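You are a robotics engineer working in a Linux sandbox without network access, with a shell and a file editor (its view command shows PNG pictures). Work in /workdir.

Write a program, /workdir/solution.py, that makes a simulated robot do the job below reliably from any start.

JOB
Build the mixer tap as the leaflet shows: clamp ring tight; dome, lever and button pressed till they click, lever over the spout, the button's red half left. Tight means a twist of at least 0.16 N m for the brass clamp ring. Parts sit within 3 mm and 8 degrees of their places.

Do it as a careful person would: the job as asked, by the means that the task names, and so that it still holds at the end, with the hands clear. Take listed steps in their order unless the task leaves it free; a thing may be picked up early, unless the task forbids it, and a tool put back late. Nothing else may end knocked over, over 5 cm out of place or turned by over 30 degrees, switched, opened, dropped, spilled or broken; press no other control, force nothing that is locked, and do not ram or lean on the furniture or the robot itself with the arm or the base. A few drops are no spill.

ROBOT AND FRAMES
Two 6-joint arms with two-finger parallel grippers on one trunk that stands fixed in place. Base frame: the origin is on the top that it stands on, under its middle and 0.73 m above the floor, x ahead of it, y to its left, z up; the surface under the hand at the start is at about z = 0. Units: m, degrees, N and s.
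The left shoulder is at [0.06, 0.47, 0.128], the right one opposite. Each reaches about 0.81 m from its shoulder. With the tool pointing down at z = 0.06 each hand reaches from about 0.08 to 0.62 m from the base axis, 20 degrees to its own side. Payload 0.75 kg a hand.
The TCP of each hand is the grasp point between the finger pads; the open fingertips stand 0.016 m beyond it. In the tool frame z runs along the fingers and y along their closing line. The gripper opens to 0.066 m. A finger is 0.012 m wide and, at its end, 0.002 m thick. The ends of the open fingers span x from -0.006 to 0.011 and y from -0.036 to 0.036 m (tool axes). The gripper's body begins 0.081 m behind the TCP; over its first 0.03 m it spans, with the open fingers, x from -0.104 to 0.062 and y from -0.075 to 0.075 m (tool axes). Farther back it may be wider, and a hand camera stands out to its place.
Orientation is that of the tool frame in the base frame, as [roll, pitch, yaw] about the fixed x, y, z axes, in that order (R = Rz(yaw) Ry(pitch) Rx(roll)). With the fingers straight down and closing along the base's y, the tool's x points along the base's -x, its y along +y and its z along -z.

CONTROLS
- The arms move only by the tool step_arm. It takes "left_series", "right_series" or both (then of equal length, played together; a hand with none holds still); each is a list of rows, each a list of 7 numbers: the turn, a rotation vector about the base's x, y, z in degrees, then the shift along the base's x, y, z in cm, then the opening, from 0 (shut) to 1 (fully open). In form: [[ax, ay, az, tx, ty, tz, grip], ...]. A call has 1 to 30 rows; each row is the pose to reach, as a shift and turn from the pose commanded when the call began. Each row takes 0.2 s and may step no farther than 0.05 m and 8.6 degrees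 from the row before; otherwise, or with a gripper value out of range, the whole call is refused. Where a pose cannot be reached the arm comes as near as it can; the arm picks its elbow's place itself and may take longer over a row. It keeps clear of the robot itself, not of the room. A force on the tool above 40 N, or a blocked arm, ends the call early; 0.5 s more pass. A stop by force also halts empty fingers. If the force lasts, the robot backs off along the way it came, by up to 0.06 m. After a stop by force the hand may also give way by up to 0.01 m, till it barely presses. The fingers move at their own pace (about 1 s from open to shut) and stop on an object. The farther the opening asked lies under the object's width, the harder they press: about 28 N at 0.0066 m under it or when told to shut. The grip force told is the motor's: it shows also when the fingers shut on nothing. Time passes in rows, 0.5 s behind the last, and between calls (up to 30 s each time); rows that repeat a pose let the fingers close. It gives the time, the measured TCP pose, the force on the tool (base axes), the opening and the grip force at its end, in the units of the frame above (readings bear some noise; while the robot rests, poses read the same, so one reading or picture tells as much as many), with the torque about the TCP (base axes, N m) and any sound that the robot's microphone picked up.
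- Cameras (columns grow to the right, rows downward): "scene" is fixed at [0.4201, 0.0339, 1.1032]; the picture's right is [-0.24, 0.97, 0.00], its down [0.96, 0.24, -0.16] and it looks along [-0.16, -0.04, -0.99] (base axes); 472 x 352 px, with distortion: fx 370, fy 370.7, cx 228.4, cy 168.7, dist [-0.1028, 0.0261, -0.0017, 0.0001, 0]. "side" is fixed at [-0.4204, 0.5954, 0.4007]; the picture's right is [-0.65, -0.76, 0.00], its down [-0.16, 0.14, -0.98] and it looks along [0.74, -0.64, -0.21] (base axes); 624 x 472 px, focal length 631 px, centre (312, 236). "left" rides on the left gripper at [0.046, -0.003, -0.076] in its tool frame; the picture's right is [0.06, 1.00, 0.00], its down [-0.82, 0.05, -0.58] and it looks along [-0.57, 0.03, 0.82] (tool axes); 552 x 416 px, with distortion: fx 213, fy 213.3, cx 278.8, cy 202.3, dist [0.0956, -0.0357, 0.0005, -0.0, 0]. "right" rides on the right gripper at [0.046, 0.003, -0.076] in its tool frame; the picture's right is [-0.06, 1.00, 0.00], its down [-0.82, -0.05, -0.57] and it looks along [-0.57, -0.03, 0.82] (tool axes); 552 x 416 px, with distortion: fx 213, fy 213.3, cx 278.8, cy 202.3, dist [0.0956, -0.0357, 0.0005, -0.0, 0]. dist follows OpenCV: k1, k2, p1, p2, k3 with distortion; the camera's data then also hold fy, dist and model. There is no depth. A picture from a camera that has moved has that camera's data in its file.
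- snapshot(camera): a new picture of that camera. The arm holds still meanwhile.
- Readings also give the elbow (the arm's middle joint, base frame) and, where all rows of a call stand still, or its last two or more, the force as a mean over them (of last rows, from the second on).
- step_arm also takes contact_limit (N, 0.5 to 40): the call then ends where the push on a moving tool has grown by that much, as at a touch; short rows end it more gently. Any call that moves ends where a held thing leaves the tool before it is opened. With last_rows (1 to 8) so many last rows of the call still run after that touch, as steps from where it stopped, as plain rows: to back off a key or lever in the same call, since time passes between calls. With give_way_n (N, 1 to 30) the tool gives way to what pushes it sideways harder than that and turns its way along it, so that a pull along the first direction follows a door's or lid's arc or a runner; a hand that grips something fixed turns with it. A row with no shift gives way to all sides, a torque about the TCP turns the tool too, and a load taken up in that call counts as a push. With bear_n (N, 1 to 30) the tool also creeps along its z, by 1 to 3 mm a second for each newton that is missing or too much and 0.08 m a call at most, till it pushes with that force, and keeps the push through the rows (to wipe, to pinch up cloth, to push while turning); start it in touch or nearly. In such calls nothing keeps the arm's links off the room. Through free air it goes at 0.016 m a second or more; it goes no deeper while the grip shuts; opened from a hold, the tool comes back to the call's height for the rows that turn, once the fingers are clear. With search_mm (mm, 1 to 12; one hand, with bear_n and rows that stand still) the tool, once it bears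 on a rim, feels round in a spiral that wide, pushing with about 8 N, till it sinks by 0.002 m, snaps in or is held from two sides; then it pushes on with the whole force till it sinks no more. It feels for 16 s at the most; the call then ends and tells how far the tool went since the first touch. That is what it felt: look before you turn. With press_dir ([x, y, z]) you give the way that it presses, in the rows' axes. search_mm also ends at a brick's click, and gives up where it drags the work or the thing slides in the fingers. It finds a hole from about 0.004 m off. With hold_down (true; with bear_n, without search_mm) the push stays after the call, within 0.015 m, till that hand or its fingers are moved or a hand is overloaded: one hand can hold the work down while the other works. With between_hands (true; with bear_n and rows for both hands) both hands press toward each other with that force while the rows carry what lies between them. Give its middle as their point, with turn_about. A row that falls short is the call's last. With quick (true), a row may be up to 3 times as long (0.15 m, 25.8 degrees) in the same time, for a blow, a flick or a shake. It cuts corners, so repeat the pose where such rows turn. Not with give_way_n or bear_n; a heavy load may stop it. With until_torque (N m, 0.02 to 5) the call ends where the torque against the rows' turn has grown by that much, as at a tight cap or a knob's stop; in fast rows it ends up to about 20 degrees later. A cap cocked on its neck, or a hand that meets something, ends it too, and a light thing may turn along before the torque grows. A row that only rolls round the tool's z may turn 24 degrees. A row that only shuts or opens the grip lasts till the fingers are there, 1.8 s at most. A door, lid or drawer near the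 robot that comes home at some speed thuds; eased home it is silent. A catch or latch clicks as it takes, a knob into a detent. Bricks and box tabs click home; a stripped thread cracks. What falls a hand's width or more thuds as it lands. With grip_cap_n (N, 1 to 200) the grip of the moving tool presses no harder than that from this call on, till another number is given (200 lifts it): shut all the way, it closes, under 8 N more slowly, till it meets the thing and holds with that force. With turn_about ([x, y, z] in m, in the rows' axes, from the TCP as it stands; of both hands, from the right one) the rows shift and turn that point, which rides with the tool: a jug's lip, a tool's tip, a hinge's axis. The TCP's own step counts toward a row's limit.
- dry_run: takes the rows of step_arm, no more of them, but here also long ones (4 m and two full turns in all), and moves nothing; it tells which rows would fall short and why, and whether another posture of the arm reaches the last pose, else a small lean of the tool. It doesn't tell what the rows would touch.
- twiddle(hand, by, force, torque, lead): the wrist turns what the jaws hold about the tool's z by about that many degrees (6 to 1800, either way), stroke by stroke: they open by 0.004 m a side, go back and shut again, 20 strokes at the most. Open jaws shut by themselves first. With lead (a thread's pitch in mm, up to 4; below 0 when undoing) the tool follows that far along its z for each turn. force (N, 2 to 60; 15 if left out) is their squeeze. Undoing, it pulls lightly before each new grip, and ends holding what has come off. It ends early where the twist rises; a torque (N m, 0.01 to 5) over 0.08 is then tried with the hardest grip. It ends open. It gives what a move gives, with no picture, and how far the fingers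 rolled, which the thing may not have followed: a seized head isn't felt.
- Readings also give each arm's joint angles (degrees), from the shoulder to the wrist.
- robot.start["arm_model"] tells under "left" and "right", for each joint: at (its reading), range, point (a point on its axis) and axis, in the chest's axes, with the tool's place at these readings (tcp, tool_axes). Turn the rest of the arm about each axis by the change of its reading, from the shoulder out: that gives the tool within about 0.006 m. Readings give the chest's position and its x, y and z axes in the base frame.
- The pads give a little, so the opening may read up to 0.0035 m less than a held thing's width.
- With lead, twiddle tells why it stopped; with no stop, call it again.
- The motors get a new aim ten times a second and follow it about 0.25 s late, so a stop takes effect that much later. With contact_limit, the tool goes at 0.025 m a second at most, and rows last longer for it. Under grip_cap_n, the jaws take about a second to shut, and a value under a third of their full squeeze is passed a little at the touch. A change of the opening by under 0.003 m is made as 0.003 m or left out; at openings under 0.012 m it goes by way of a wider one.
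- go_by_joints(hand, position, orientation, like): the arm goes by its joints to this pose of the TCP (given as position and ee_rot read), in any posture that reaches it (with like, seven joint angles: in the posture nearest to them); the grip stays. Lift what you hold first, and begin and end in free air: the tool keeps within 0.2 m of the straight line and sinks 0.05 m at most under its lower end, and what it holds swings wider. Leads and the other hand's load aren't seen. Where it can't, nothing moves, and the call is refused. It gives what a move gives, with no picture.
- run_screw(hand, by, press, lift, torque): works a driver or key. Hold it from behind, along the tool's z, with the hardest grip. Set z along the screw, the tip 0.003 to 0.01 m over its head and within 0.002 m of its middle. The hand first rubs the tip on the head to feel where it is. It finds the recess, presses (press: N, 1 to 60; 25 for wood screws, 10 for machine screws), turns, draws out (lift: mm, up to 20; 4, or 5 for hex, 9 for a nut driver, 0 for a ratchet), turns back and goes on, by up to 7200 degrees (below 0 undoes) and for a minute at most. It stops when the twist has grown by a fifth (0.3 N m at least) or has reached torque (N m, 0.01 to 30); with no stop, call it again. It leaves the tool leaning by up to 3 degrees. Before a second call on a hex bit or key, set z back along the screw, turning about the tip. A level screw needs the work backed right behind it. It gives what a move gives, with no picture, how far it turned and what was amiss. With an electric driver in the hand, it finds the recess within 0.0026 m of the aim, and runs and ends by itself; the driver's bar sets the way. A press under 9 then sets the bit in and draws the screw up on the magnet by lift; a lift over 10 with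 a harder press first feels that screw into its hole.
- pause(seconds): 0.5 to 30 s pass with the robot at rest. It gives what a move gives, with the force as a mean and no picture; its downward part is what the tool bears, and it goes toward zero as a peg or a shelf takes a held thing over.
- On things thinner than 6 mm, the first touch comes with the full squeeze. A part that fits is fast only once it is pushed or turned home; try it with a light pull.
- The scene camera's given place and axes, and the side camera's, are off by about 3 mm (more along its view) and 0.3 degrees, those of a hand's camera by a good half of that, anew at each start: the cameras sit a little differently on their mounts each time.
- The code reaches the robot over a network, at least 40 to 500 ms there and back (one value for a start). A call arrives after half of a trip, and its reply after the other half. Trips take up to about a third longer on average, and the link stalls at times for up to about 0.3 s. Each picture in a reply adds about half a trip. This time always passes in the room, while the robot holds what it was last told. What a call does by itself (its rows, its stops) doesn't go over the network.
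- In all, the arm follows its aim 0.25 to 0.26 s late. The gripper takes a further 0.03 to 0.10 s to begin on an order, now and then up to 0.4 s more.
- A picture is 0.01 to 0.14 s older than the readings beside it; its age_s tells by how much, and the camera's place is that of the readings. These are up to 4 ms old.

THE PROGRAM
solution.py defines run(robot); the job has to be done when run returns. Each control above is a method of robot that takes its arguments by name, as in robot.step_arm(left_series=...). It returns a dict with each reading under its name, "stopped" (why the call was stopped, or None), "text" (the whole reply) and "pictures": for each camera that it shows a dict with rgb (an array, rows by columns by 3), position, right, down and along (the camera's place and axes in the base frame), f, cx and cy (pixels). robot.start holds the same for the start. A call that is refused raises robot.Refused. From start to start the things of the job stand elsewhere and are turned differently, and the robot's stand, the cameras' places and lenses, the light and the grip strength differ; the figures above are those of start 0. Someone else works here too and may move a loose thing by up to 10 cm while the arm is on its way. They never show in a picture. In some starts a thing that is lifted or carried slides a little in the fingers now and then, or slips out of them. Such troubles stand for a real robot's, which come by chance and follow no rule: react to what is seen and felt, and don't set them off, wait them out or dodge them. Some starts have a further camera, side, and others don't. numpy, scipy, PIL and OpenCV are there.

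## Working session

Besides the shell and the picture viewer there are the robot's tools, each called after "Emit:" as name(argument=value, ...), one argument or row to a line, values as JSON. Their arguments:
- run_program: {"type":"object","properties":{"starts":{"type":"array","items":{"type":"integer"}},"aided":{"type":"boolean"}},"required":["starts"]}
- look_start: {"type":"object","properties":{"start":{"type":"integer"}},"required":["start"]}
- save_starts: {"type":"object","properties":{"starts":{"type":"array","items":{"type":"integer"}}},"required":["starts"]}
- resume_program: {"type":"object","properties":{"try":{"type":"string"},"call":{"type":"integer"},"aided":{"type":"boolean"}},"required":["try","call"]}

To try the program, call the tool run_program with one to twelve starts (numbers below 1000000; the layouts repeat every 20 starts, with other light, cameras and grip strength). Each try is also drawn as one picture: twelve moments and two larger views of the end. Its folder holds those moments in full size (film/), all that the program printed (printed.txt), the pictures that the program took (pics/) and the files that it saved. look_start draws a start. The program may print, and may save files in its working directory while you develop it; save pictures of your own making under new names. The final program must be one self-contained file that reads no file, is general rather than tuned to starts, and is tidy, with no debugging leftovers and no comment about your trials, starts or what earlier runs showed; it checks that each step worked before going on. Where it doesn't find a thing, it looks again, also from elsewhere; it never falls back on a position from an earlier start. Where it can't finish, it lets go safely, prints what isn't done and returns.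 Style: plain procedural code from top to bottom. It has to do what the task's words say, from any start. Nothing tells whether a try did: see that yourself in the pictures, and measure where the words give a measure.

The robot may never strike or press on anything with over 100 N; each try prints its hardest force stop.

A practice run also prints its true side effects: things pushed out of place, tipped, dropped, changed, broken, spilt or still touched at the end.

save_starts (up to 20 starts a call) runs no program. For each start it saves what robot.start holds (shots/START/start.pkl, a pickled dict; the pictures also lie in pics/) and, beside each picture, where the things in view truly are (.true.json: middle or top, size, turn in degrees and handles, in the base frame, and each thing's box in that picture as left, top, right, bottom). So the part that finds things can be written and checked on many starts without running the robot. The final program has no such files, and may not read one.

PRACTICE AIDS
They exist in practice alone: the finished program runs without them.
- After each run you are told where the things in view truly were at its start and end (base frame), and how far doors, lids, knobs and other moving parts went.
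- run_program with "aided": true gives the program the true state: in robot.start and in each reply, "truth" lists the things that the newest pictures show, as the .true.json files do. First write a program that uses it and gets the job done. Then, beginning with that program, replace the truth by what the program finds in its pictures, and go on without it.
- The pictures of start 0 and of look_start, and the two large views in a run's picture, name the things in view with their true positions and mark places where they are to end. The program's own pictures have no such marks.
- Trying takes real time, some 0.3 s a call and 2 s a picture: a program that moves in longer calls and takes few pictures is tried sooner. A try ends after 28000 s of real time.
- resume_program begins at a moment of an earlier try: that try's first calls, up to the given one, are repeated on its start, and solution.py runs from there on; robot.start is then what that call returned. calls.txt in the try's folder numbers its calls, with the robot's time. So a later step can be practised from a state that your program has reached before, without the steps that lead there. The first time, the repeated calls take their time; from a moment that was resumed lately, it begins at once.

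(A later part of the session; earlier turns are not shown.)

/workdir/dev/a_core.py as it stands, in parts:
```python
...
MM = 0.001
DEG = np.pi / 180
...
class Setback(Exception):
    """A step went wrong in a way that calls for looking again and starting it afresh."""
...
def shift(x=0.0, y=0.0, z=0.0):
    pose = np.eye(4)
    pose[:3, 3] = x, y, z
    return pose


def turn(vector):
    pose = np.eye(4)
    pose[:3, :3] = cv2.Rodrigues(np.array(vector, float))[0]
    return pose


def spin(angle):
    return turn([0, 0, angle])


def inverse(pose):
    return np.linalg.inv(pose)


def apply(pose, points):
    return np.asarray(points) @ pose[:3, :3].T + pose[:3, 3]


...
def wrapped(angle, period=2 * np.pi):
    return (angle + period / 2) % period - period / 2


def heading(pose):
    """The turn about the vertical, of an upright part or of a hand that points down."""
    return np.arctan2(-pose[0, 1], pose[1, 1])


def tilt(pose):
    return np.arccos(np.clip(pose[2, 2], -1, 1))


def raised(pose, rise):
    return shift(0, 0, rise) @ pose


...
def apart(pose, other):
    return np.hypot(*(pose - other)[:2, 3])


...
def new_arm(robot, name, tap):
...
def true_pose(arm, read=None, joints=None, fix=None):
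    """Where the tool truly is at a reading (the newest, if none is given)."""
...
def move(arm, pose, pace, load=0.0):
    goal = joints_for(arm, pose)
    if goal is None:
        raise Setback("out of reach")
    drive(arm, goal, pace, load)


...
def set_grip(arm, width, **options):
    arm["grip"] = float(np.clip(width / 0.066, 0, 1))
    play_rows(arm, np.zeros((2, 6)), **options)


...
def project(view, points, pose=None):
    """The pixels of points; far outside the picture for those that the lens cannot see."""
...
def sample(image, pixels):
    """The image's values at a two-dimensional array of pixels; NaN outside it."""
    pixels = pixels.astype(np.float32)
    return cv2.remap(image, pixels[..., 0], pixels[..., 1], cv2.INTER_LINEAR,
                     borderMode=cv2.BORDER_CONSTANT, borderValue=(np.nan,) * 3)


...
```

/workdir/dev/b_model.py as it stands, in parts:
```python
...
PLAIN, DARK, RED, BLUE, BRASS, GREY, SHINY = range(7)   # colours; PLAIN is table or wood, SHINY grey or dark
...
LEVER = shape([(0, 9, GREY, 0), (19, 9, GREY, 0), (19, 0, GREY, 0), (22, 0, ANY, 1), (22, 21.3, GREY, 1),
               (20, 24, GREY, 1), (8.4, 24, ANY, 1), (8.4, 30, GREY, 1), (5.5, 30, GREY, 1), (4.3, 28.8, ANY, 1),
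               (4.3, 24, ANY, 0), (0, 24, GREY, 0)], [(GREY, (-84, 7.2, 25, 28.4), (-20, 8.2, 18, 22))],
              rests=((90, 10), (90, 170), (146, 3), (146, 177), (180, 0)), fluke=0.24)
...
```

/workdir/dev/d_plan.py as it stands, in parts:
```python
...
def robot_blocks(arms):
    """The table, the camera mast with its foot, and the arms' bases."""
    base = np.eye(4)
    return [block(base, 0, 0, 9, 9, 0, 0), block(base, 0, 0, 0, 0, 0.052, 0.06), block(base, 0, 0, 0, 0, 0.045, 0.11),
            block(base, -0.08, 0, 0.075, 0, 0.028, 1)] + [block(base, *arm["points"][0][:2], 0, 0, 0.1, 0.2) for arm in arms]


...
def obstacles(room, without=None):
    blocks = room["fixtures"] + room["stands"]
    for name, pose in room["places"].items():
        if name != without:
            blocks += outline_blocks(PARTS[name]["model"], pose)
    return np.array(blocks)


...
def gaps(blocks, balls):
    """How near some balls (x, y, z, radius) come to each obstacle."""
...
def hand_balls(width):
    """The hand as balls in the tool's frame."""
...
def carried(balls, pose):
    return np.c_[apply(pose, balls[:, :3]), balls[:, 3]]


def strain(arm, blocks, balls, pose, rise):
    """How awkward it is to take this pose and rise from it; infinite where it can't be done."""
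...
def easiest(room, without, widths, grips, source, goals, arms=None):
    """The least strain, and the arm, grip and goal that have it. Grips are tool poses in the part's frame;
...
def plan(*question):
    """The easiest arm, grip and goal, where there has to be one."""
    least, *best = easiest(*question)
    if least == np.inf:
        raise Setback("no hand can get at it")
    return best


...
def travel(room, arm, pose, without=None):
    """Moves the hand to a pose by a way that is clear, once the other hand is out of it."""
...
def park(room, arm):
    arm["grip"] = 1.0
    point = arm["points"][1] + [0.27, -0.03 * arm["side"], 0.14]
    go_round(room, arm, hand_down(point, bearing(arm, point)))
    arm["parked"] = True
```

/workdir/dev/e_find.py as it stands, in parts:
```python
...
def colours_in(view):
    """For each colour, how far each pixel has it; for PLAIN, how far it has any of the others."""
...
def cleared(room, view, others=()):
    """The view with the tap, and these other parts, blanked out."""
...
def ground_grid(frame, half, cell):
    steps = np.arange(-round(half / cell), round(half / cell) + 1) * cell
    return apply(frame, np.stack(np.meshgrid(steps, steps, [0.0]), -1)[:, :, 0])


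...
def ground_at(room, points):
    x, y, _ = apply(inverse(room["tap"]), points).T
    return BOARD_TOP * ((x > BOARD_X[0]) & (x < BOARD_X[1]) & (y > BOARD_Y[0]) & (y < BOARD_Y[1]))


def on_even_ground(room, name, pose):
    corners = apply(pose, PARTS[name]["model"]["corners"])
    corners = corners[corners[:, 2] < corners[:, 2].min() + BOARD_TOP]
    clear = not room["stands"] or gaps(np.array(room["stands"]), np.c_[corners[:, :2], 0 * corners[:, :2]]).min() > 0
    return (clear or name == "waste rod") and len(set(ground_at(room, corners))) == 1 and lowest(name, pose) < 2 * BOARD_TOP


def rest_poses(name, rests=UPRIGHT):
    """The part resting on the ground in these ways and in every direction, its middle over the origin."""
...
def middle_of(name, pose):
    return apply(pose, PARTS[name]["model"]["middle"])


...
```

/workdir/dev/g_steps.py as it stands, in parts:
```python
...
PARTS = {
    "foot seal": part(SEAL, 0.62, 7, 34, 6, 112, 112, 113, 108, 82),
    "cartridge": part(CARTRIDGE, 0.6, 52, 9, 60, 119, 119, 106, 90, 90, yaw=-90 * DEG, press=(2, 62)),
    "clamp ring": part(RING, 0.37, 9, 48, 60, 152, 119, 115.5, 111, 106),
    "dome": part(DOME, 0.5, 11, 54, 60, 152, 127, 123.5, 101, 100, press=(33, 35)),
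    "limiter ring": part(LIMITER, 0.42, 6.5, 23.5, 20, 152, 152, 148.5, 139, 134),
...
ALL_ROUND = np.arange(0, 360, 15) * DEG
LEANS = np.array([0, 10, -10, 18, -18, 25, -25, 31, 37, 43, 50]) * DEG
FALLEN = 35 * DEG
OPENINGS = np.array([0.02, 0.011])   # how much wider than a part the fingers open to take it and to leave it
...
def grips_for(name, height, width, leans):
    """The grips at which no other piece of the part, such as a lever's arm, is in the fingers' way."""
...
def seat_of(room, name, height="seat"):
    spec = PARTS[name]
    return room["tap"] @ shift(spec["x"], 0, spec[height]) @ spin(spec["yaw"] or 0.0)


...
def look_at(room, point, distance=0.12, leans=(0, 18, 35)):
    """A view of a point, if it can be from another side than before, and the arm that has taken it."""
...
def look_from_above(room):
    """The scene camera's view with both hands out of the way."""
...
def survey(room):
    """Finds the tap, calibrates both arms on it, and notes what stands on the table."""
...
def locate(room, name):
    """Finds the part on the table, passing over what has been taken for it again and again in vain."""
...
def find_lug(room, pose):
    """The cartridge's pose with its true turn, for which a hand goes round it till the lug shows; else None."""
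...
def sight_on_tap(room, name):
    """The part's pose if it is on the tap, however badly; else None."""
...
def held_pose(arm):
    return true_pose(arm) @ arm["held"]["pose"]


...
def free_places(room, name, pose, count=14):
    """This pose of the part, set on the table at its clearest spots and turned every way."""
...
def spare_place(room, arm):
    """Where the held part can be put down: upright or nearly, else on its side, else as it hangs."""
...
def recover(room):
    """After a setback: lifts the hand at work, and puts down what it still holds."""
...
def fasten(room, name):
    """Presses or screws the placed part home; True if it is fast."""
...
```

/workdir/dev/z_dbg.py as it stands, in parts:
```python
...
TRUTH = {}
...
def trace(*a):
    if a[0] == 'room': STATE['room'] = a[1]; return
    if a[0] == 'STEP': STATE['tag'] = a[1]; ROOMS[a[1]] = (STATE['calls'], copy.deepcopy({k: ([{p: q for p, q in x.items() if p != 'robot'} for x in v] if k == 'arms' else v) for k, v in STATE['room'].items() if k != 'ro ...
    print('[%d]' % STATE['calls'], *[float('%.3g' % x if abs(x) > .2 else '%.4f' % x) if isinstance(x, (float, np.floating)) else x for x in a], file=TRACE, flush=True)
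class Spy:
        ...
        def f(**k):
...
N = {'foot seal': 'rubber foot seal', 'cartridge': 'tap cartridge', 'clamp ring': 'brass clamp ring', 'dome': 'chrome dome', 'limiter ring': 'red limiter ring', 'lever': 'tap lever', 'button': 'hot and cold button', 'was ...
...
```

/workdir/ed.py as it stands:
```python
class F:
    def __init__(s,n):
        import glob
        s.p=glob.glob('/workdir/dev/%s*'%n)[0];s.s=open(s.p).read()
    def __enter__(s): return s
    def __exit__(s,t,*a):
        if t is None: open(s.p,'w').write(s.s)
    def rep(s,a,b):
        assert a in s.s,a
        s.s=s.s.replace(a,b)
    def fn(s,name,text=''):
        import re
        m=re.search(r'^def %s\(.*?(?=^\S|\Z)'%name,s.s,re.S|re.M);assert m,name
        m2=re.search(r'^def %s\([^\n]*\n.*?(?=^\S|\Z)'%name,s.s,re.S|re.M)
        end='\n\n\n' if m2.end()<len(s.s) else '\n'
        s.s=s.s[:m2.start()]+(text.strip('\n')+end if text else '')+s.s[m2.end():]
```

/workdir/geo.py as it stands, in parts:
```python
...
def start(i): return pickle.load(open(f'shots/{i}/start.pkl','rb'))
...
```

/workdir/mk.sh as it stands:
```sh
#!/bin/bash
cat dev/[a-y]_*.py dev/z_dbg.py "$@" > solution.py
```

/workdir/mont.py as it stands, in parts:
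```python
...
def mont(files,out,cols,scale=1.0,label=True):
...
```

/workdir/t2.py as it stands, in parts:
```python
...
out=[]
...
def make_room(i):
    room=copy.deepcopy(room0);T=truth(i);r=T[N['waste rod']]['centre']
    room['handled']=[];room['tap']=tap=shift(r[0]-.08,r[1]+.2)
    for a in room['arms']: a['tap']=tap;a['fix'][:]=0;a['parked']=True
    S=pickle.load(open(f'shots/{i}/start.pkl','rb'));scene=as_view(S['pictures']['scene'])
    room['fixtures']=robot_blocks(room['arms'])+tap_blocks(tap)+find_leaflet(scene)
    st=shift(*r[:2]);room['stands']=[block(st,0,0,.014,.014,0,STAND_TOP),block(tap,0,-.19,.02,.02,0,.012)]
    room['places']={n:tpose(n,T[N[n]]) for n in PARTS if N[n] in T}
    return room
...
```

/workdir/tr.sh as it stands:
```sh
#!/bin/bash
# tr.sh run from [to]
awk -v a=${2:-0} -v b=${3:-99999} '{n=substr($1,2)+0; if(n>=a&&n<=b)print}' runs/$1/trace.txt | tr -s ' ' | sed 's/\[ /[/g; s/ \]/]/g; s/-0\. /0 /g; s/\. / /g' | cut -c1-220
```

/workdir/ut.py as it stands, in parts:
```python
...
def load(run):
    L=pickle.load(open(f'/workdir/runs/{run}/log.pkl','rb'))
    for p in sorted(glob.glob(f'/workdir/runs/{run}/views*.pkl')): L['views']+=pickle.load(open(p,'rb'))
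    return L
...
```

```bash
cd /workdir && python3 - <<'E'
from ed import F
with F('g_') as f:
    f.rep("FALLEN = 35 * DEG\n","FALLEN, UPTURNED = 35 * DEG, 115 * DEG\n")
    f.fn('righting_grips','''
def level_grips(name, pose, height, width, leans):
    """Grips of a part that may have fallen, in which the fingers close along a level line and the
    hand leans by so many degrees with its camera on top."""
    grips = grips_for(name, height, width, tilt(pose) - np.array(leans) * DEG)
    return [grip for grip in grips if abs((pose @ grip)[2, 1]) < (0.6 if name == "lever" else 0.2)
            and (pose @ grip)[2, 0] > -0.1 and (name != "lever" or tilt(pose) < UPTURNED or grip[1, 2] > -0.01)]
''')
    f.fn('choose_way','''
def choose_way(room, name, height, width, goals):
    """The arm, the grip and the goal for the part; and whether that is one of these goals and not just
    a spot on the table from which it is handier to go on."""
    pose, widths = room["places"][name], width + OPENINGS
    if tilt(pose) < FALLEN:
        grips = plain = grips_for(name, height, width, LEANS)
    else:
        grips = level_grips(name, pose, height, width, (46, 40) if tilt(pose) > 60 * DEG else (33, 20, 10))
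        plain = level_grips(name, pose, height, width, (0, 15, 30))
    least, *way = easiest(room, name, widths, grips, (pose, 0.05), goals)
    ending, arm, grip, _ = easiest(room, name, widths, grips, None, goals)
    if least > 5 and arm and (name != "waste rod" or tilt(pose) > FALLEN):
        blocks, balls = obstacles(room, name), hand_balls(0.066)
        places = free_places(room, name, pose if tilt(pose) > FALLEN else np.eye(4), 60)
        onward = np.array([ending + strain(arm, blocks, balls, place @ grip, 0.05) for place, _ in places])
        handy = np.flatnonzero(onward < min(onward.min(initial=np.inf) + 0.8, least - 2.5))
        first, *detour = easiest(room, name, widths, plain, (pose, 0.05), [places[k] for k in handy])
        if first < least - 2.5:
            return *detour, False
    if least == np.inf:
        raise Setback("no hand can get at it")
    return *way, True
''')
    f.fn('set_upright','''
def set_upright(room, name):
    """Takes a fallen part with the hand leaning one way and puts it down leaning the other way. An
    upturned part cannot be turned far enough in one go, and is laid on its side."""
    pose, spec = room["places"][name], PARTS[name]
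    height, width = (0.026, 0.035) if name == "cartridge" else (spec["pad"], spec["width"])
    if tilt(pose) > UPTURNED:
        height = min(height, 2 * spec["model"]["middle"][2] - 0.0075)
    goals = free_places(room, name, pose if tilt(pose) > UPTURNED else np.eye(4))
    arm, grip, goal, direct = choose_way(room, name, height, width, goals)
    take(room, arm, name, grip, width)
    put_down(room, arm, spare_place(room, arm) if direct else goal)
''')
    f.fn('bring','''
def bring(room, name):
    """Picks the part up and puts it on the tap, or, where that is too awkward, at a handier spot."""
    spec, pose, seat = PARTS[name], room["places"][name], seat_of(room, name, "release")
    if spec["yaw"] is None and tilt(pose) < FALLEN:
        room["places"][name] = pose @ spin(heading(seat) - heading(pose))
    yaws = ALL_ROUND if spec["yaw"] is None else [0]
    goals = [(seat @ spin(yaw), spec["over"] + 0.02 - spec["release"]) for yaw in yaws]
    arm, grip, goal, direct = choose_way(room, name, spec["pad"], spec["width"], goals)
    take(room, arm, name, grip, spec["width"])
    (put_on if direct else put_down)(room, arm, goal)
''')
    f.fn('is_placed','''
def is_placed(room, name, pose):
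    """Whether the part sits on the tap so that it only has to be pressed or screwed home."""
    spec, seat = PARTS[name], seat_of(room, name)
    slack = min(3.5 + room["times"][name, "taken"], 6.5) if name == "button" else 12   # the others are keyed
    return (apart(pose, seat) < 3.5 * MM and pose[2, 3] < min(spec["inside"], spec["release"] + 0.012) + 1 * MM
            and tilt(pose) < 8 * DEG
            and (spec["yaw"] is None or abs(wrapped(heading(pose) - heading(seat))) < slack * DEG))
''')
    f.fn('advance','''
def advance(room, name, near_tap):
    """Finds where the part is and does the next thing that it needs; True once it is fast."""
    pose = None
    for _ in range(2 * near_tap):
        pose = sight_on_tap(room, name) if pose is None else pose
    if pose is None:
        pose = locate(room, name)
        if name == "cartridge" and tilt(pose) < FALLEN:
            pose = find_lug(room, pose)
    if pose is None or tilt(pose) > FALLEN and name != "waste rod":
        room["places"][name] = room["places"][name] if pose is None else pose
        set_upright(room, name)
        return False
    room["places"][name] = pose
    if is_placed(room, name, pose):
        return fasten(room, name)
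    bring(room, name)
    return False
''')
    f.rep('''def main(robot):''','''def withdraw(room):
    """Puts down what is still held and takes both hands clear."""
    for _ in range(3):
        try:
            recover(room)
            for arm in room["arms"]:
                park(room, arm)
            return
        except (Setback, room["robot"].Refused) as setback:
            print("Withdrawing:", setback)


def main(robot):''')
    f.rep('''                recover(room)
                break
            room["done"].append(name)
        for arm in arms:
            park(room, arm)
    except (Setback, robot.Refused) as setback:
        print("Stopped:", setback)
''','''                break
            room["done"].append(name)
    except (Setback, robot.Refused) as setback:
        print("Stopped:", setback)
    withdraw(room)
''')
E
cat > t11.py <<'E'
"""feasibility of righting plans at random fallen poses"""
import t2,ut
from t2 import *
rng=np.random.default_rng(1);res=Counter();t0=time.time()
def take(room,arm,name,grip,width):
    arm['held']=dict(name=name,pose=inverse(grip));arm['width']=width;arm['hp']=room['places'].pop(name)
def put_down(room,arm,goal): room['places'][arm['held']['name']]=goal;arm['held']=None
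def put_on(room,arm,goal): put_down(room,arm,goal)
ut.take=take;ut.put_down=put_down;ut.put_on=put_on;ut.held_pose=lambda a:a['hp']
for i in range(0,20):
    room=make_room(i)
    for n in PARTS:
        if n in sys.argv[1:]:
          for rest in PARTS[n]['model']['rests']:
            room['places'].pop(n,None);m=PARTS[n]['model']
            while 1:
                p=apply(room['tap'],[rng.uniform(-.15,.15),rng.uniform(-.35,.1),0])
                pose=shift(*p[:2],float(ground_at(room,p)))@spin(rng.uniform(0,7))@rest_poses(n,[rest])[0]
                if on_even_ground(room,n,pose) and gaps(obstacles(room),carried(np.c_[m['corners'],0*m['corners'][:,0]],pose)).min()>-1e-4: break
            story=[];room['places'][n]=pose;out.clear()
            try:
                for k in range(5):
                    story.append(round(tilt(room['places'][n])/DEG))
                    if story[-1]<35: break
                    (bring if n=='waste rod' else set_upright)(room,n)
            except Setback as e:
                story.append(str(e)[:9]);print(i,n,story,apply(inverse(room['tap']),p)*1000)
                for a in room['arms']: a['held']=None
            res[n,*story]+=1
        room['places'][n]=seat_of(room,n);room['done'].append(n)
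for k in sorted(res,key=str): print(k,res[k])
print(time.time()-t0)
E
(timeout 570 python3 t11.py button "waste rod" cartridge > /tmp/a.txt 2>&1 &  timeout 570 python3 t2.py | sed 's/[lr] [0-9.]*\/[0-9]* |/|/g' | cut -c1-200; wait; cat /tmp/a.txt)
```

```text
0 r 1.6/18 | l 1.4/18 | l 1.8/10 | r 2.4/10 | l 1.8/10 | r 1.9/18 | r 1.9/10 | r 4.4/18 | 5s
1 l 2.5/18 | l 1.0/10 | l 1.5/10 | l 3.8/25 | l 1.5/10 | r 5.1/31 l 0.7/10 r 0.4/0 >[150.  60.] l 1.0/10 | r 5.4/31 l 0.9/10 r 1.1/0 >[150.   0.] l 1.2/10 | r 7.9/37 | 9s
2 l 1.1/0 | l 0.4/0 | l 1.4/10 | r 2.0/10 | l 1.4/0 | r 1.1/10 | r 1.1/0 | r 0.8/0 | 7s
3 l 0.8/10 | l 0.6/0 | l 1.3/10 | r 2.8/10 | l 1.4/10 | r 1.6/10 | r 1.5/10 | r 3.5/18 | 6s
4 l 0.6/0 | l 0.5/0 | l 1.4/10 | r 2.8/18 | l 1.3/10 | r 4.2/25 | l 0.5/0 r 0.7/0 >[100. -60.] l 0.5/0 | r 5.1/18 | 7s
5 l 0.9/10 | l 1.6/10 | l 1.7/10 | r 2.4/10 | l 1.8/10 | r 1.5/10 | r 1.9/10 | r 4.4/18 | 5s
6 l 0.9/10 | l 0.5/0 | l 1.0/0 | r 3.6/18 | l 1.3/10 | r 1.5/10 | r 2.1/10 | r 3.5/18 | 6s
7 l 1.5/10 | l 1.4/18 | l 1.7/10 | r 2.4/10 | l 1.8/10 | r 1.0/18 r 0.9/10 >[ 150. -120.] r 2.1/10 | r 1.7/10 | r 4.4/18 | 5s
8 l 0.8/10 | l 0.4/0 | l 1.2/0 | l 1.7/0 | l 1.4/10 | l 0.6/0 r 0.7/0 >[150.   0.] l 0.7/0 | l 0.5/0 r 1.0/0 >[150.   0.] l 0.5/0 | l 5.9/37 | 8s
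9 l 0.4/0 | l 0.7/0 | l 1.4/10 | r 2.1/10 | l 3.7/10 | r 0.8/0 | r 0.9/0 | r 1.3/0 | 5s
10 l 1.0/10 | l 1.1/10 | l 1.4/10 | r 2.0/10 | l 1.5/10 | r 1.0/10 | r 1.0/0 | r 0.7/0 | 7s
11 l 0.6/0 | l 0.5/0 | l 2.0/10 | r 2.6/10 | l 1.3/10 | r 1.3/10 | l 3.5/10 | r 3.5/18 | 5s
12 l 0.9/10 | l 0.7/0 | l 1.4/10 | r 2.1/10 | r 1.1/0 | r 1.1/10 | r 3.1/0 | r 1.3/0 | 5s
13 l 0.9/10 | l 1.0/10 | l 1.5/10 | l 2.0/10 | l 1.5/10 | l 0.7/10 r 0.4/0 >[150.   0.] l 1.0/10 | l 5.5/31 l 0.9/10 | r 7.9/37 | 9s
14 r 1.2/10 | l 4.0/25 | l 3.6/25 | r 2.2/10 | r 1.5/10 | r 1.2/10 | r 1.3/10 | r 3.6/18 | 4s
15 l 0.8/10 | l 1.2/10 | l 1.3/10 | l 2.6/18 | l 2.0/0 | r 7.3/37 l 0.6/0 r 0.7/0 >[200. -60.] l 0.8/0 | l 1.7/10 | l 3.7/31 | 7s
16 l 0.9/10 | l 1.6/18 | l 1.7/10 | r 2.4/10 | l 1.9/10 | r 1.3/10 | l 1.7/10 | r 4.4/18 | 5s
17 l 0.9/10 | l 1.4/10 | l 2.0/18 | r 2.4/10 | l 1.8/10 | r 1.6/10 | r 1.7/10 | r 4.4/18 | 5s
18 l 0.8/10 | l 0.5/0 | l 1.3/10 | l 2.0/10 | l 1.1/0 | r 2.6/18 | r 6.6/18 l 0.5/0 r 1.2/10 >[100. -60.] l 0.5/0 | r 5.1/18 | 9s
19 l 0.8/10 | l 0.5/0 | l 1.4/10 | l 2.0/10 | l 1.0/0 | r 3.3/18 | r 4.1/18 | r 5.1/18 | 5s
0 cartridge [90, 'no hand c'] [ 134.6 -209.7    0. ]
0 button [45, 'no hand c'] [  98.3 -165.9    0. ]
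1 cartridge [90, 'no hand c'] [138.5 -23.8   0. ]
1 button [180, 'no hand c'] [ 83.  -74.1   0. ]
2 cartridge [90, 'no hand c'] [  86.1 -263.8    0. ]
2 button [90, 'no hand c'] [108.4  44.4   0. ]
3 cartridge [90, 'no hand c'] [98.  48.5  0. ]
3 button [90, 'no hand c'] [-100.6 -181.2    0. ]
4 cartridge [90, 'no hand c'] [110.2 -65.5   0. ]
4 waste rod [87, 'no hand c'] [-23.7 -50.8   0. ]
5 cartridge [90, 'no hand c'] [-117.1 -258.5    0. ]
5 button [45, 'no hand c'] [ -55.8 -209.1    0. ]
5 button [90, 'no hand c'] [141.5  -1.4   0. ]
6 cartridge [90, 'no hand c'] [  -3.5 -254.2    0. ]
6 button [45, 'no hand c'] [  80.6 -113.5    0. ]
6 waste rod [87, 'no hand c'] [ -93.7 -173.4    0. ]
7 cartridge [90, 'no hand c'] [-42.1 -61.3   0. ]
7 button [45, 'no hand c'] [ -35.6 -123.3    0. ]
8 cartridge [90, 'no hand c'] [ 149.7 -232.     0. ]
8 waste rod [87, 'no hand c'] [  82.2 -111.8    0. ]
9 cartridge [90, 'no hand c'] [  21.2 -278.7    0. ]
10 cartridge [90, 'no hand c'] [136.2   8.4   0. ]
10 waste rod [87, 'no hand c'] [ -63.5 -306.     0. ]
11 cartridge [90, 'no hand c'] [ -85.1 -163.4    0. ]
11 button [45, 'no hand c'] [ 115.4 -207.5    0. ]
11 waste rod [87, 'no hand c'] [-110.3 -176.     0. ]
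12 cartridge [90, 'no hand c'] [128. -70.   0.]
13 cartridge [90, 'no hand c'] [ 140.  -143.9    0. ]
14 cartridge [90, 'no hand c'] [-136.  -319.2    0. ]
15 cartridge [90, 'no hand c'] [   6.7 -134.4    0. ]
16 cartridge [90, 'no hand c'] [93.8 65.8  0. ]
16 button [90, 'no hand c'] [  39.7 -178.5    0. ]
17 cartridge [90, 'no hand c'] [ -90.8 -135.3    0. ]
17 button [90, 'no hand c'] [ -7.  -62.2   0. ]
17 waste rod [87, 'no hand c'] [  94.2 -140.     0. ]
18 cartridge [90, 'no hand c'] [-64.1  76.2   0. ]
19 cartridge [90, 'no hand c'] [  54.4 -152.     0. ]
('button', 180, 'no hand c') 1
('button', 180, 180, 90, 90, 0) 3
('button', 180, 90, 0) 11
('button', 180, 90, 90, 0) 5
('button', 45, 'no hand c') 5
('button', 45, 0) 12
('button', 45, 45, 0) 3
('button', 90, 'no hand c') 5
('button', 90, 0) 10
('button', 90, 90, 0) 5
('cartridge', 90, 'no hand c') 20
('waste rod', 87, 'no hand c') 6
('waste rod', 87, 0) 10
('waste rod', 87, 87, 0) 4
202.4661033153534
```

```bash
cd /workdir && python3 - <<'E'
from ed import F
with F('b_') as f:
    f.rep("(BLUE, (17.3, 3, 0, 20), (20.5, 3, 0, 20))])","(BLUE, (17.3, 3, 0, 20), (20.5, 3, 0, 20))],\n                  rests=((90, -45),))")
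with F('g_') as f:
    f.fn('level_grips','''
def level_grips(name, pose, height, width, leans, slant):
    """Grips of a fallen part in which the hand leans by so many degrees, positive with its camera on
    top, and the fingers close along a line that is level to within slant degrees."""
    return [grip for lean in np.array(leans) * DEG for side in (1, -1)
            for grip in grips_for(name, height, width, [side * tilt(pose) - lean])
            if abs((pose @ grip)[2, 1]) < np.sin(slant * DEG) and (pose @ grip)[2, 2] < 0
            and abs((pose @ grip)[2, 0] - np.sin(lean)) < 0.2
            and (name != "lever" or tilt(pose) < UPTURNED or grip[1, 2] > -0.01)]
''')
    f.fn('choose_way','''
def choose_way(room, name, height, width, goals):
    """The arm, the grip, the opening and the goal for the part; and whether that is one of these goals
    and not just a spot on the table from which it is handier to go on."""
    pose = room["places"][name]
    if tilt(pose) < FALLEN:
        grips = plain = grips_for(name, height, width, LEANS)
    else:
        leans = (46, 40) if tilt(pose) > 60 * DEG else (33, 20, 10)
        grips = level_grips(name, pose, height, width, leans, 37 if name == "lever" else 12)
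        plain = level_grips(name, pose, height, width, (0, 15, -15, 30, -30), 37)
    blocks, balls = obstacles(room, name), hand_balls(0.066)
    ending, arm, grip, _ = easiest(room, name, width + RELEASE, grips, None, goals)
    for opening in width + OPENINGS:
        widths = opening, width + RELEASE
        least, *way = easiest(room, name, widths, grips, (pose, 0.05), goals)
        if least > 5 and arm and (name != "waste rod" or tilt(pose) > FALLEN):
            places = free_places(room, name, pose if tilt(pose) > FALLEN else np.eye(4), 60)
            onward = np.array([ending + strain(arm, blocks, balls, place @ grip, 0.05) for place, _ in places])
            handy = np.flatnonzero(onward < min(onward.min(initial=np.inf) + 0.8, least - 2.5))
            first, *detour = easiest(room, name, widths, plain, (pose, 0.05), [places[k] for k in handy])
            if first < least - 2.5:
                return *detour, opening, False
        if least < np.inf:
            return *way, opening, True
    raise Setback("no hand can get at it")
''')
    f.rep("The arm, the grip, the opening and the goal for the part; and whether that is one of these goals\n    and not","The arm, the grip, the goal and the opening to move the part with; and whether that is one of these\n    goals and not")
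    f.rep("OPENINGS = np.array([0.02, 0.011])   # how much wider than a part the fingers open to take it and to leave it",
          "OPENINGS = np.array([0.02, 0.008])   # how much wider than a part the fingers open, in the open and in a corner\nRELEASE = 0.011   # and to let it go")
    f.rep("def take(room, arm, name, grip, width):","def take(room, arm, name, grip, width, opening):")
    f.rep("min(1.0, (width + OPENINGS[0]) / 0.066)","min(1.0, opening / 0.066)")
    f.rep("set_grip(arm, width + OPENINGS[1])","set_grip(arm, width + RELEASE)")
    f.rep('arm["width"] + OPENINGS,','arm["width"] + RELEASE,')
    f.rep("arm, grip, goal, direct = ","arm, grip, goal, opening, direct = ")
    f.rep("take(room, arm, name, grip, width)\n","take(room, arm, name, grip, width, opening)\n")
    f.rep('take(room, arm, name, grip, spec["width"])\n','take(room, arm, name, grip, spec["width"], opening)\n')
E
sed -i 's/def take(room,arm,name,grip,width):/def take(room,arm,name,grip,width,o):/' t11.py
(timeout 570 python3 t11.py button "waste rod" cartridge > /tmp/a.txt 2>&1 &  sed 's/range(0,20)/range(0,20,3)/' t11.py > /tmp/t11b.py; PYTHONPATH=. timeout 570 python3 /tmp/t11b.py lever dome "clamp ring"; wait; cat /tmp/a.txt)
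```

```text
1 button [180, 'no hand c'] [ 83.  -74.1   0. ]
5 waste rod [87, 'no hand c'] [  -3.5 -254.2    0. ]
6 waste rod [87, 'no hand c'] [ 102.4 -174.5    0. ]
10 waste rod [87, 'no hand c'] [ -63.5 -306.     0. ]
11 button [45, 'no hand c'] [ 115.4 -207.5    0. ]
16 button [90, 'no hand c'] [  39.7 -178.5    0. ]
('button', 180, 'no hand c') 1
('button', 180, 180, 90, 0) 1
('button', 180, 180, 90, 90, 0) 2
('button', 180, 90, 0) 11
('button', 180, 90, 90, 0) 5
('button', 45, 'no hand c') 1
('button', 45, 0) 13
('button', 45, 45, 0) 6
('button', 90, 'no hand c') 1
('button', 90, 0) 10
('button', 90, 90, 0) 9
('cartridge', 90, 0) 3
('cartridge', 90, 90, 0) 17
('waste rod', 87, 'no hand c') 3
('waste rod', 87, 0) 11
('waste rod', 87, 87, 0) 6
294.2601070404053Traceback (most recent call last):
  File "/tmp/t11b.py", line 2, in <module>
    import t2,ut
  File "/workdir/t2.py", line 2, in <module>
    from ut import *
  File "/workdir/ut.py", line 2, in <module>
    import numpy as np,cv2
ModuleNotFoundError: No module named 'cv2'
```

```bash
cd /workdir && sed 's/range(0,20)/range(0,20,3)/; s/res\[n,\*story\]+=1/res[n,*story]+=1;n=="cartridge" and print(out)/' t11.py > t11b.py; timeout 570 python3 t11b.py lever dome "clamp ring" cartridge
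```

```text
['l 3.0/44', 'r 1.2/105', 'l 3.0/44', 'l 6.4/44', 'l 3.0/44']
0 lever [90, 'no hand c'] [138.5 -23.8   0. ]
0 lever [180, 90, 'no hand c'] [-131.3  -61.4    0. ]
['r 3.0/44', 'r 5.9/44', 'r 3.0/44']
3 lever [90, 'no hand c'] [-100.6 -181.2    0. ]
['r 3.0/44', 'r 8.6/50', 'r 0.7/90', 'r 3.0/44', 'r 6.1/44', 'r 3.0/44']
6 lever [90, 'no hand c'] [141.5  -1.4   0. ]
6 lever [90, 'no hand c'] [  -3.5 -254.2    0. ]
6 lever [180, 'no hand c'] [ 37.6 -37.9   0. ]
['l 3.0/44', 'r 6.5/50', 'r 3.8/50']
9 lever [90, 'no hand c'] [-139.8 -265.9    0. ]
9 lever [90, 'no hand c'] [-103.7 -120.4    0. ]
9 lever [180, 90, 'no hand c'] [103.5  72.4   0. ]
['r 3.0/44', 'r 6.0/50', 'r 3.7/50']
12 lever [90, 'no hand c'] [ 115.4 -207.5    0. ]
12 lever [180, 90, 'no hand c'] [ 112.3 -161.6    0. ]
['r 3.0/44', 'r 1.5/105', 'r 3.0/44', 'r 5.8/44', 'r 3.0/44']
15 lever [90, 'no hand c'] [  76.6 -320.6    0. ]
15 lever [180, 90, 'no hand c'] [-130.4 -326.5    0. ]
['r 3.0/44', 'r 8.0/50', 'r 3.7/50']
18 lever [90, 'no hand c'] [-101.8 -151.1    0. ]
18 lever [180, 90, 'no hand c'] [  34.2 -237.4    0. ]
('cartridge', 90, 0) 4
('cartridge', 90, 90, 0) 3
('clamp ring', 180, 90, 0) 6
('clamp ring', 180, 90, 90, 0) 1
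('clamp ring', 90, 0) 1
('clamp ring', 90, 90, 0) 6
('dome', 180, 180, 90, 90, 0) 1
('dome', 180, 90, 0) 4
('dome', 180, 90, 90, 0) 2
('dome', 90, 0) 2
('dome', 90, 90, 0) 5
('lever', 146, 146, 146, 146, 146) 14
('lever', 180, 'no hand c') 1
('lever', 180, 90, 'no hand c') 5
('lever', 180, 90, 90, 0) 1
('lever', 90, 'no hand c') 9
('lever', 90, 0) 5
397.0117275714874
```

```bash
cd /workdir && python3 - <<'E'
from ed import F
with F('g_') as f:
    f.rep('''            and abs((pose @ grip)[2, 0] - np.sin(lean)) < 0.2
            and (name != "lever" or tilt(pose) < UPTURNED or grip[1, 2] > -0.01)]''','''            and abs((pose @ grip)[2, 0] - np.sin(lean)) < 0.2]''')
    f.rep("leans = (46, 40) if tilt(pose) > 60 * DEG","leans = (46, 40, 33) if tilt(pose) > 60 * DEG")
    f.rep('''        if least > 5 and arm and (name != "waste rod" or tilt(pose) > FALLEN):''','''        if arm and least > (10 if tilt(pose) > FALLEN else np.inf if name == "waste rod" else 5):''')
    f.fn('spare_place','''
def lying_poses(name, across):
    """The part on its side, tipped over about a line across it unless it can only lie in its own ways."""
    if name == "lever":
        return [turn([0, angle, 0]) @ spin(roll) for angle, roll in LEVER["rests"] if angle < UPTURNED]
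    return [turn(across * angle * DEG) for angle in (90, -90)]


def spare_place(room, arm):
    """Where the held part can be put down: upright or nearly, else on its side, else as it hangs."""
    name, held = arm["held"]["name"], arm["held"]["pose"]
    standing = [turn(held[1, :3] * angle * DEG) for angle in (0, 15, -15)]
    for rest in standing + lying_poses(name, held[1, :3]) + [held_pose(arm)]:
        places = free_places(room, name, rest)
        goal = easiest(room, None, arm["width"] + RELEASE, [inverse(held)], None, places, [arm])[3]
        if goal is not None:
            return goal
    raise Setback("there is no place to put it down")
''')
    f.rep('''    if tilt(pose) > UPTURNED:
        height = min(height, 2 * spec["model"]["middle"][2] - 0.0075)
    goals = free_places(room, name, pose if tilt(pose) > UPTURNED else np.eye(4))
''','''    rests = [np.eye(4)]
    if tilt(pose) > UPTURNED:
        height = min(height, 2 * spec["model"]["middle"][2] - 0.0075)
        rests = lying_poses(name, None) if name == "lever" else [pose]
    goals = [place for rest in rests for place in free_places(room, name, rest)]
''')
E
cat > x3.py <<'E'
def main(robot):
    tap = np.eye(4)
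    arms = [new_arm(robot, name, tap) for name in ("left", "right")]
    room = {"robot": robot, "tap": tap, "arms": arms, "fixtures": robot_blocks(arms), "stands": [], "places": {},
            "done": [], "looks": [], "found": [], "times": Counter(), "scene offset": np.eye(4)}
    trace("room", room)
    rng = np.random.default_rng(int(np.asarray(robot.start['pictures']['scene']['rgb']).sum()))
    survey(room)
    for name, ang in WHICH:
        trace("STEP", name); spec = PARTS[name]
        try:
            pose = locate(room, name)
            if name == 'cartridge': pose = room['places'][name] = find_lug(room, pose)
            h, w = (0.026, 0.035) if name == "cartridge" else (spec["pad"], spec["width"])
            grips = grips_for(name, h, w, [-40 * DEG])
            if name == 'lever': grips = [g for g in grips if abs(g[1, 1]) > .8]
            arm, grip, _ = plan(room, name, w + .02, grips, (pose, .05), [(pose, .05)])
            take(room, arm, name, grip, w, w + .02); held = arm['held']['pose']
            rest = turn([0, ang * DEG, 0]) if name == 'lever' else turn(held[1, :3] * ang * DEG)
            for h in np.arange(.005, .16, .015):
                goal = easiest(room, None, .066, [inverse(held)], None, [(raised(p, h), 0) for r in (rest, inverse(rest)) for p, _ in free_places(room, name, r, 8)], [arm])[3]
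                if goal is not None: break
            travel(room, arm, raised(goal, .03) @ inverse(held)); move(arm, raised(goal, .005) @ inverse(held), .01); set_grip(arm, .066); arm['held'] = None
            move(arm, raised(true_pose(arm), .06), .015)
            look_from_above(room)
            t = TRUTH[N[name]]; room['looks'] = []
            for k in range(5): look_at(room, np.array(t['centre']), (.12, .12, .06, .05, .04)[k], (0,) if k < 3 else (35,)); t = TRUTH[N[name]]
            print(name, ang, h, t['tilt'], t['centre'], t['foot_top_z'])
            room['places'][name] = shift(*t['centre'][:2])
        except (Setback, robot.Refused) as e:
            print(name, e); recover(room)
WHICH = [('cartridge', 90), ('clamp ring', 135), ('dome', 140), ('lever', 125), ('button', 135)]
E
./mk.sh x3.py; timeout 570 python3 t11b.py lever
```

```text
0 lever [90, 'no hand c'] [ 134.6 -209.7    0. ]
0 lever [90, 'no hand c'] [  98.3 -165.9    0. ]
3 lever [90, 'no hand c'] [ 83.  -74.1   0. ]
3 lever [90, 'no hand c'] [-138.1 -112.1    0. ]
3 lever [146, 146, 90, 'no hand c'] [   2.8 -120.1    0. ]
3 lever [180, 90, 'no hand c'] [  86.1 -263.8    0. ]
6 lever [90, 'no hand c'] [108.4  44.4   0. ]
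6 lever [146, 146, 90, 'no hand c'] [ -67.8 -346.8    0. ]
6 lever [146, 146, 90, 'no hand c'] [ 139.1 -282.3    0. ]
9 lever [90, 'no hand c'] [-142.7  -46.9    0. ]
9 lever [90, 'no hand c'] [98.  48.5  0. ]
9 lever [146, 90, 'no hand c'] [  99.4 -321.8    0. ]
12 lever [90, 'no hand c'] [110.2 -65.5   0. ]
15 lever [180, 180, 90, 'no hand c'] [  80.6 -113.5    0. ]
18 lever [90, 'no hand c'] [ -93.7 -173.4    0. ]
18 lever [180, 90, 'no hand c'] [ 149.7 -232.     0. ]
('lever', 146, 146, 90, 'no hand c') 3
('lever', 146, 146, 90, 0) 2
('lever', 146, 90, 'no hand c') 1
('lever', 146, 90, 0) 8
('lever', 180, 180, 90, 'no hand c') 1
('lever', 180, 180, 90, 0) 1
('lever', 180, 90, 'no hand c') 2
('lever', 180, 90, 0) 3
('lever', 90, 'no hand c') 9
('lever', 90, 0) 5
272.85866832733154
```

Emit:
run_program(
  starts=[120],
  aided=true,
)

```text
start 120: the program ran to its end; ended at 335 s after 165 calls; force stops 0; side effects: none; picture: runs/029_start120/film.png
truly, at the start (base frame, m): rubber foot seal middle [0.458, -0.017, 0.004], turned 137.0 degrees; tap cartridge middle [0.458, 0.24, 0.031], turned -145.0 degrees; red limiter ring middle [0.373, 0.169, 0.005], turned -56.0 degrees; pop-up waste rod middle [0.415, -0.2, 0.049], turned -90.0 degrees; brass clamp ring middle [0.214, 0.379, 0.01], turned -87.0 degrees; chrome dome middle [0.246, -0.185, 0.018], turned -20.0 degrees; tap lever middle [0.348, -0.364, 0.015], turned -176.0 degrees; hot and cold button middle [0.415, -0.29, 0.007], turned 70.0 degrees; mixer tap leaflet middle [0.612, 0.019, 0.133], turned -87.0 degrees
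truly, at the end (base frame, m): 
cartridge 90 0.005 90 [0.353, 0.317, 0.016] [-0.009, 0.041]
clamp ring 135 0.049999999999999996 136 [0.24, 0.239, 0.076] [0.046, 0.105]
dome 140 0.049999999999999996 0 [0.246, -0.185, 0.018] [0.0, 0.035]
lever no hand can get at it
button no clear way
```

```bash
cd /workdir && ./tr.sh 029_start120 33 200 | grep -v "sight\|inspect" | cut -c1-150 | head -50; cat > t12.py <<'E'
from ut import *
L=load(sys.argv[1]);ims=[]
for V in L['views']:
    if V['cam']=='scene' and V['call']>10:
        im=np.ascontiguousarray(V['view']['rgb'][...,::-1]);cv2.putText(im,'%d %d'%(V['call'],len(V['truth'] or [])),(3,13),0,.45,(0,255,255),1);ims.append(im)
mont(ims[:3],'v/m.png',3,1)
E
python3 t12.py 029_start120
```

```text
[33] STEP cartridge
[33] plan left 0.4 lean 0.0 yaws None -30.0
[36] plan left 0.447 lean 18.0 yaws None -75.0
[38] lug 0.0831 0.037 ERR [-0.7 -0.3 0.1] yaw -161 | true [122.1 241.2 0.] tilt 0
[38] plan left 0.452 lean 18.0 yaws None 15.0
[40] lug 0.1708 0.0795 ERR [0.6 0.7 0.2] yaw -23 | true [122.1 241.2 0.] tilt 0
[40] plan left 0.563 lean 18.0 yaws None -150.0
[42] lug 0.6 0.1541 ERR [-0.9 -0.3 0.2] yaw 19 | true [122.1 241.2 0.] tilt 0
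[42] plan left 4.93 lean 40.0 yaws 89.9 89.9
[54] held 0.706 [-0.2 0 0.4 0.1 0.3 -0.] ERR [-0.4 -0.3 0.7] yaw 5 | true [122.1 243.2 42.] tilt 0
[54] plan left 3.34 lean 40.1 yaws None -104.0
[60] plan left 0.4 lean 0.0 yaws None -30.0
[62] plan left 0.0509 lean 0.0 yaws None -105.0
[64] plan left 0.0565 lean 0.0 yaws None 45.0
[66] plan left 1.79 lean 35.0 yaws None 180.0
[68] plan left 1.76 lean 35.0 yaws None 90.0
[71] STEP clamp ring
[74] lead 0.243 [226.7 376.3 0.]
[74] plan left 0.408 lean 0.0 yaws None -60.0
[76] plan left 5.91 lean 40.0 yaws -60.0 -60.0
[88] held 0.697 [0.2 0 0.3 0.1 0 -0.] ERR [-0.2 0.7 -0.1] yaw 0 | true [-121 378 45.5] tilt 1
[88] plan left 13.2 lean 40.6 yaws None 30.1
[94] plan left 0.4 lean 0.0 yaws None -60.0
[96] plan left 0.0493 lean 0.0 yaws None 15.0
[98] plan left 0.0586 lean 0.0 yaws None -135.0
[100] plan left 1.8 lean 35.0 yaws None 90.0
[102] plan left 1.76 lean 35.0 yaws None 180.0
[105] STEP dome
[105] plan right 0.4 lean 0.0 yaws None 60.0
[108] plan right 5.22 lean 40.0 yaws 120.0 120.0
[120] held 0.814 [-0.3 0.5 -0.2 0 -0.3 0.] 
[120] plan right 15.0 lean 40.5 yaws None -29.9
[126] plan right 0.4 lean 0.0 yaws None 60.0
[128] plan right 0.0485 lean 0.0 yaws None -15.0
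[130] plan right 0.059 lean 0.0 yaws None 135.0
[132] plan right 1.79 lean 35.0 yaws None -90.0
[134] plan right 1.76 lean 35.0 yaws None 180.0
[137] STEP lever
[137] plan right 0.0001 lean 0.0 yaws None 15.0
[140] STEP button
[140] plan right 0.0003 lean 0.0 yaws None 30.0
[142] plan right 4.94 lean 40.0 yaws 9.98 9.98
[153] held 0.75 [0.2 -0.2 -1.4 -0.1 -0.2 -0.5] 
[153] plan right 14.4 lean 40.4 yaws None -0.089
[155] plan right 2.34 lean 40.4 yaws None 89.9
```

View /workdir/v/m.png

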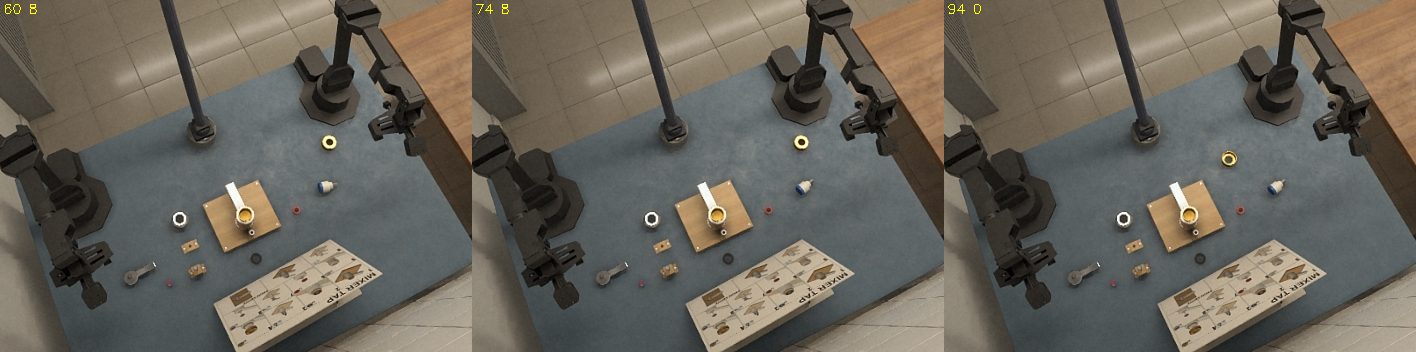

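```bash
cd /workdir && python3 - <<'E'
s=open('x3.py').read()
s=s.replace("""            travel(room, arm, raised(goal, .03) @ inverse(held)); move(arm, raised(goal, .005) @ inverse(held), .01)""","""            travel(room, arm, raised(goal, .005) @ inverse(held))""")
s=s.replace("""            look_from_above(room)
            t = TRUTH[N[name]]; room['looks'] = []
            for k in range(5): look_at(room, np.array(t['centre']), (.12, .12, .06, .05, .04)[k], (0,) if k < 3 else (35,)); t = TRUTH[N[name]]
            print(name, ang, h, t['tilt'], t['centre'], t['foot_top_z'])
            room['places'][name] = shift(*t['centre'][:2])
""","""            v = cleared(room, look_from_above(room), room['places']); g = ground_grid(shift(*middle_of(name, goal)[:2], .01), .1, .002)
            e = cv2.GaussianBlur(np.nan_to_num(sample(v['colours'][PLAIN] * (1 - before), project(v, g))), (0, 0), 5); c = g.reshape(-1, 3)[e.argmax()]
            room['looks'] = []; trace('AT', name, c * 1000)
            for k in range(5): look_at(room, c, (.12, .12, .06, .05, .04)[k], (0,) if k < 3 else (35,))
            t = TRUTH[N[name]]; print(name, ang, h, c * 1000, t['tilt'], t['centre'], t['foot_top_z'])
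            room['places'][name] = shift(*c[:2])
""")
s=s.replace("            pose = locate(room, name)\n","            before = ndimage.maximum_filter(colours_in(look_from_above(room))[PLAIN], 3)\n            pose = locate(room, name)\n")
s=s.replace("grips = grips_for(name, h, w, [-40 * DEG])","grips = grips_for(name, h, w, [-40 * DEG, 45 * DEG] if name == 'lever' else [-40 * DEG])")
s=s.replace("> .8]","> .7]")
s=s.replace("WHICH = [('cartridge', 90), ('clamp ring', 135), ('dome', 140), ('lever', 125), ('button', 135)]","")
s=s.replace("    for name, ang in WHICH:","    for name, ang in ([('button', 90), ('lever', 95), ('clamp ring', 90), ('dome', 90), ('waste rod', 87)] if room['tap'][0, 3] < .26 else [('button', 50), ('lever', 125), ('dome', 135)] if room['tap'][1, 3] > .02 else [('button', 135), ('lever', 135), ('clamp ring', 135), ('dome', 135)]):")
open('x3.py','w').write(s)
E
./mk.sh x3.py
```

```text
(no output)
```

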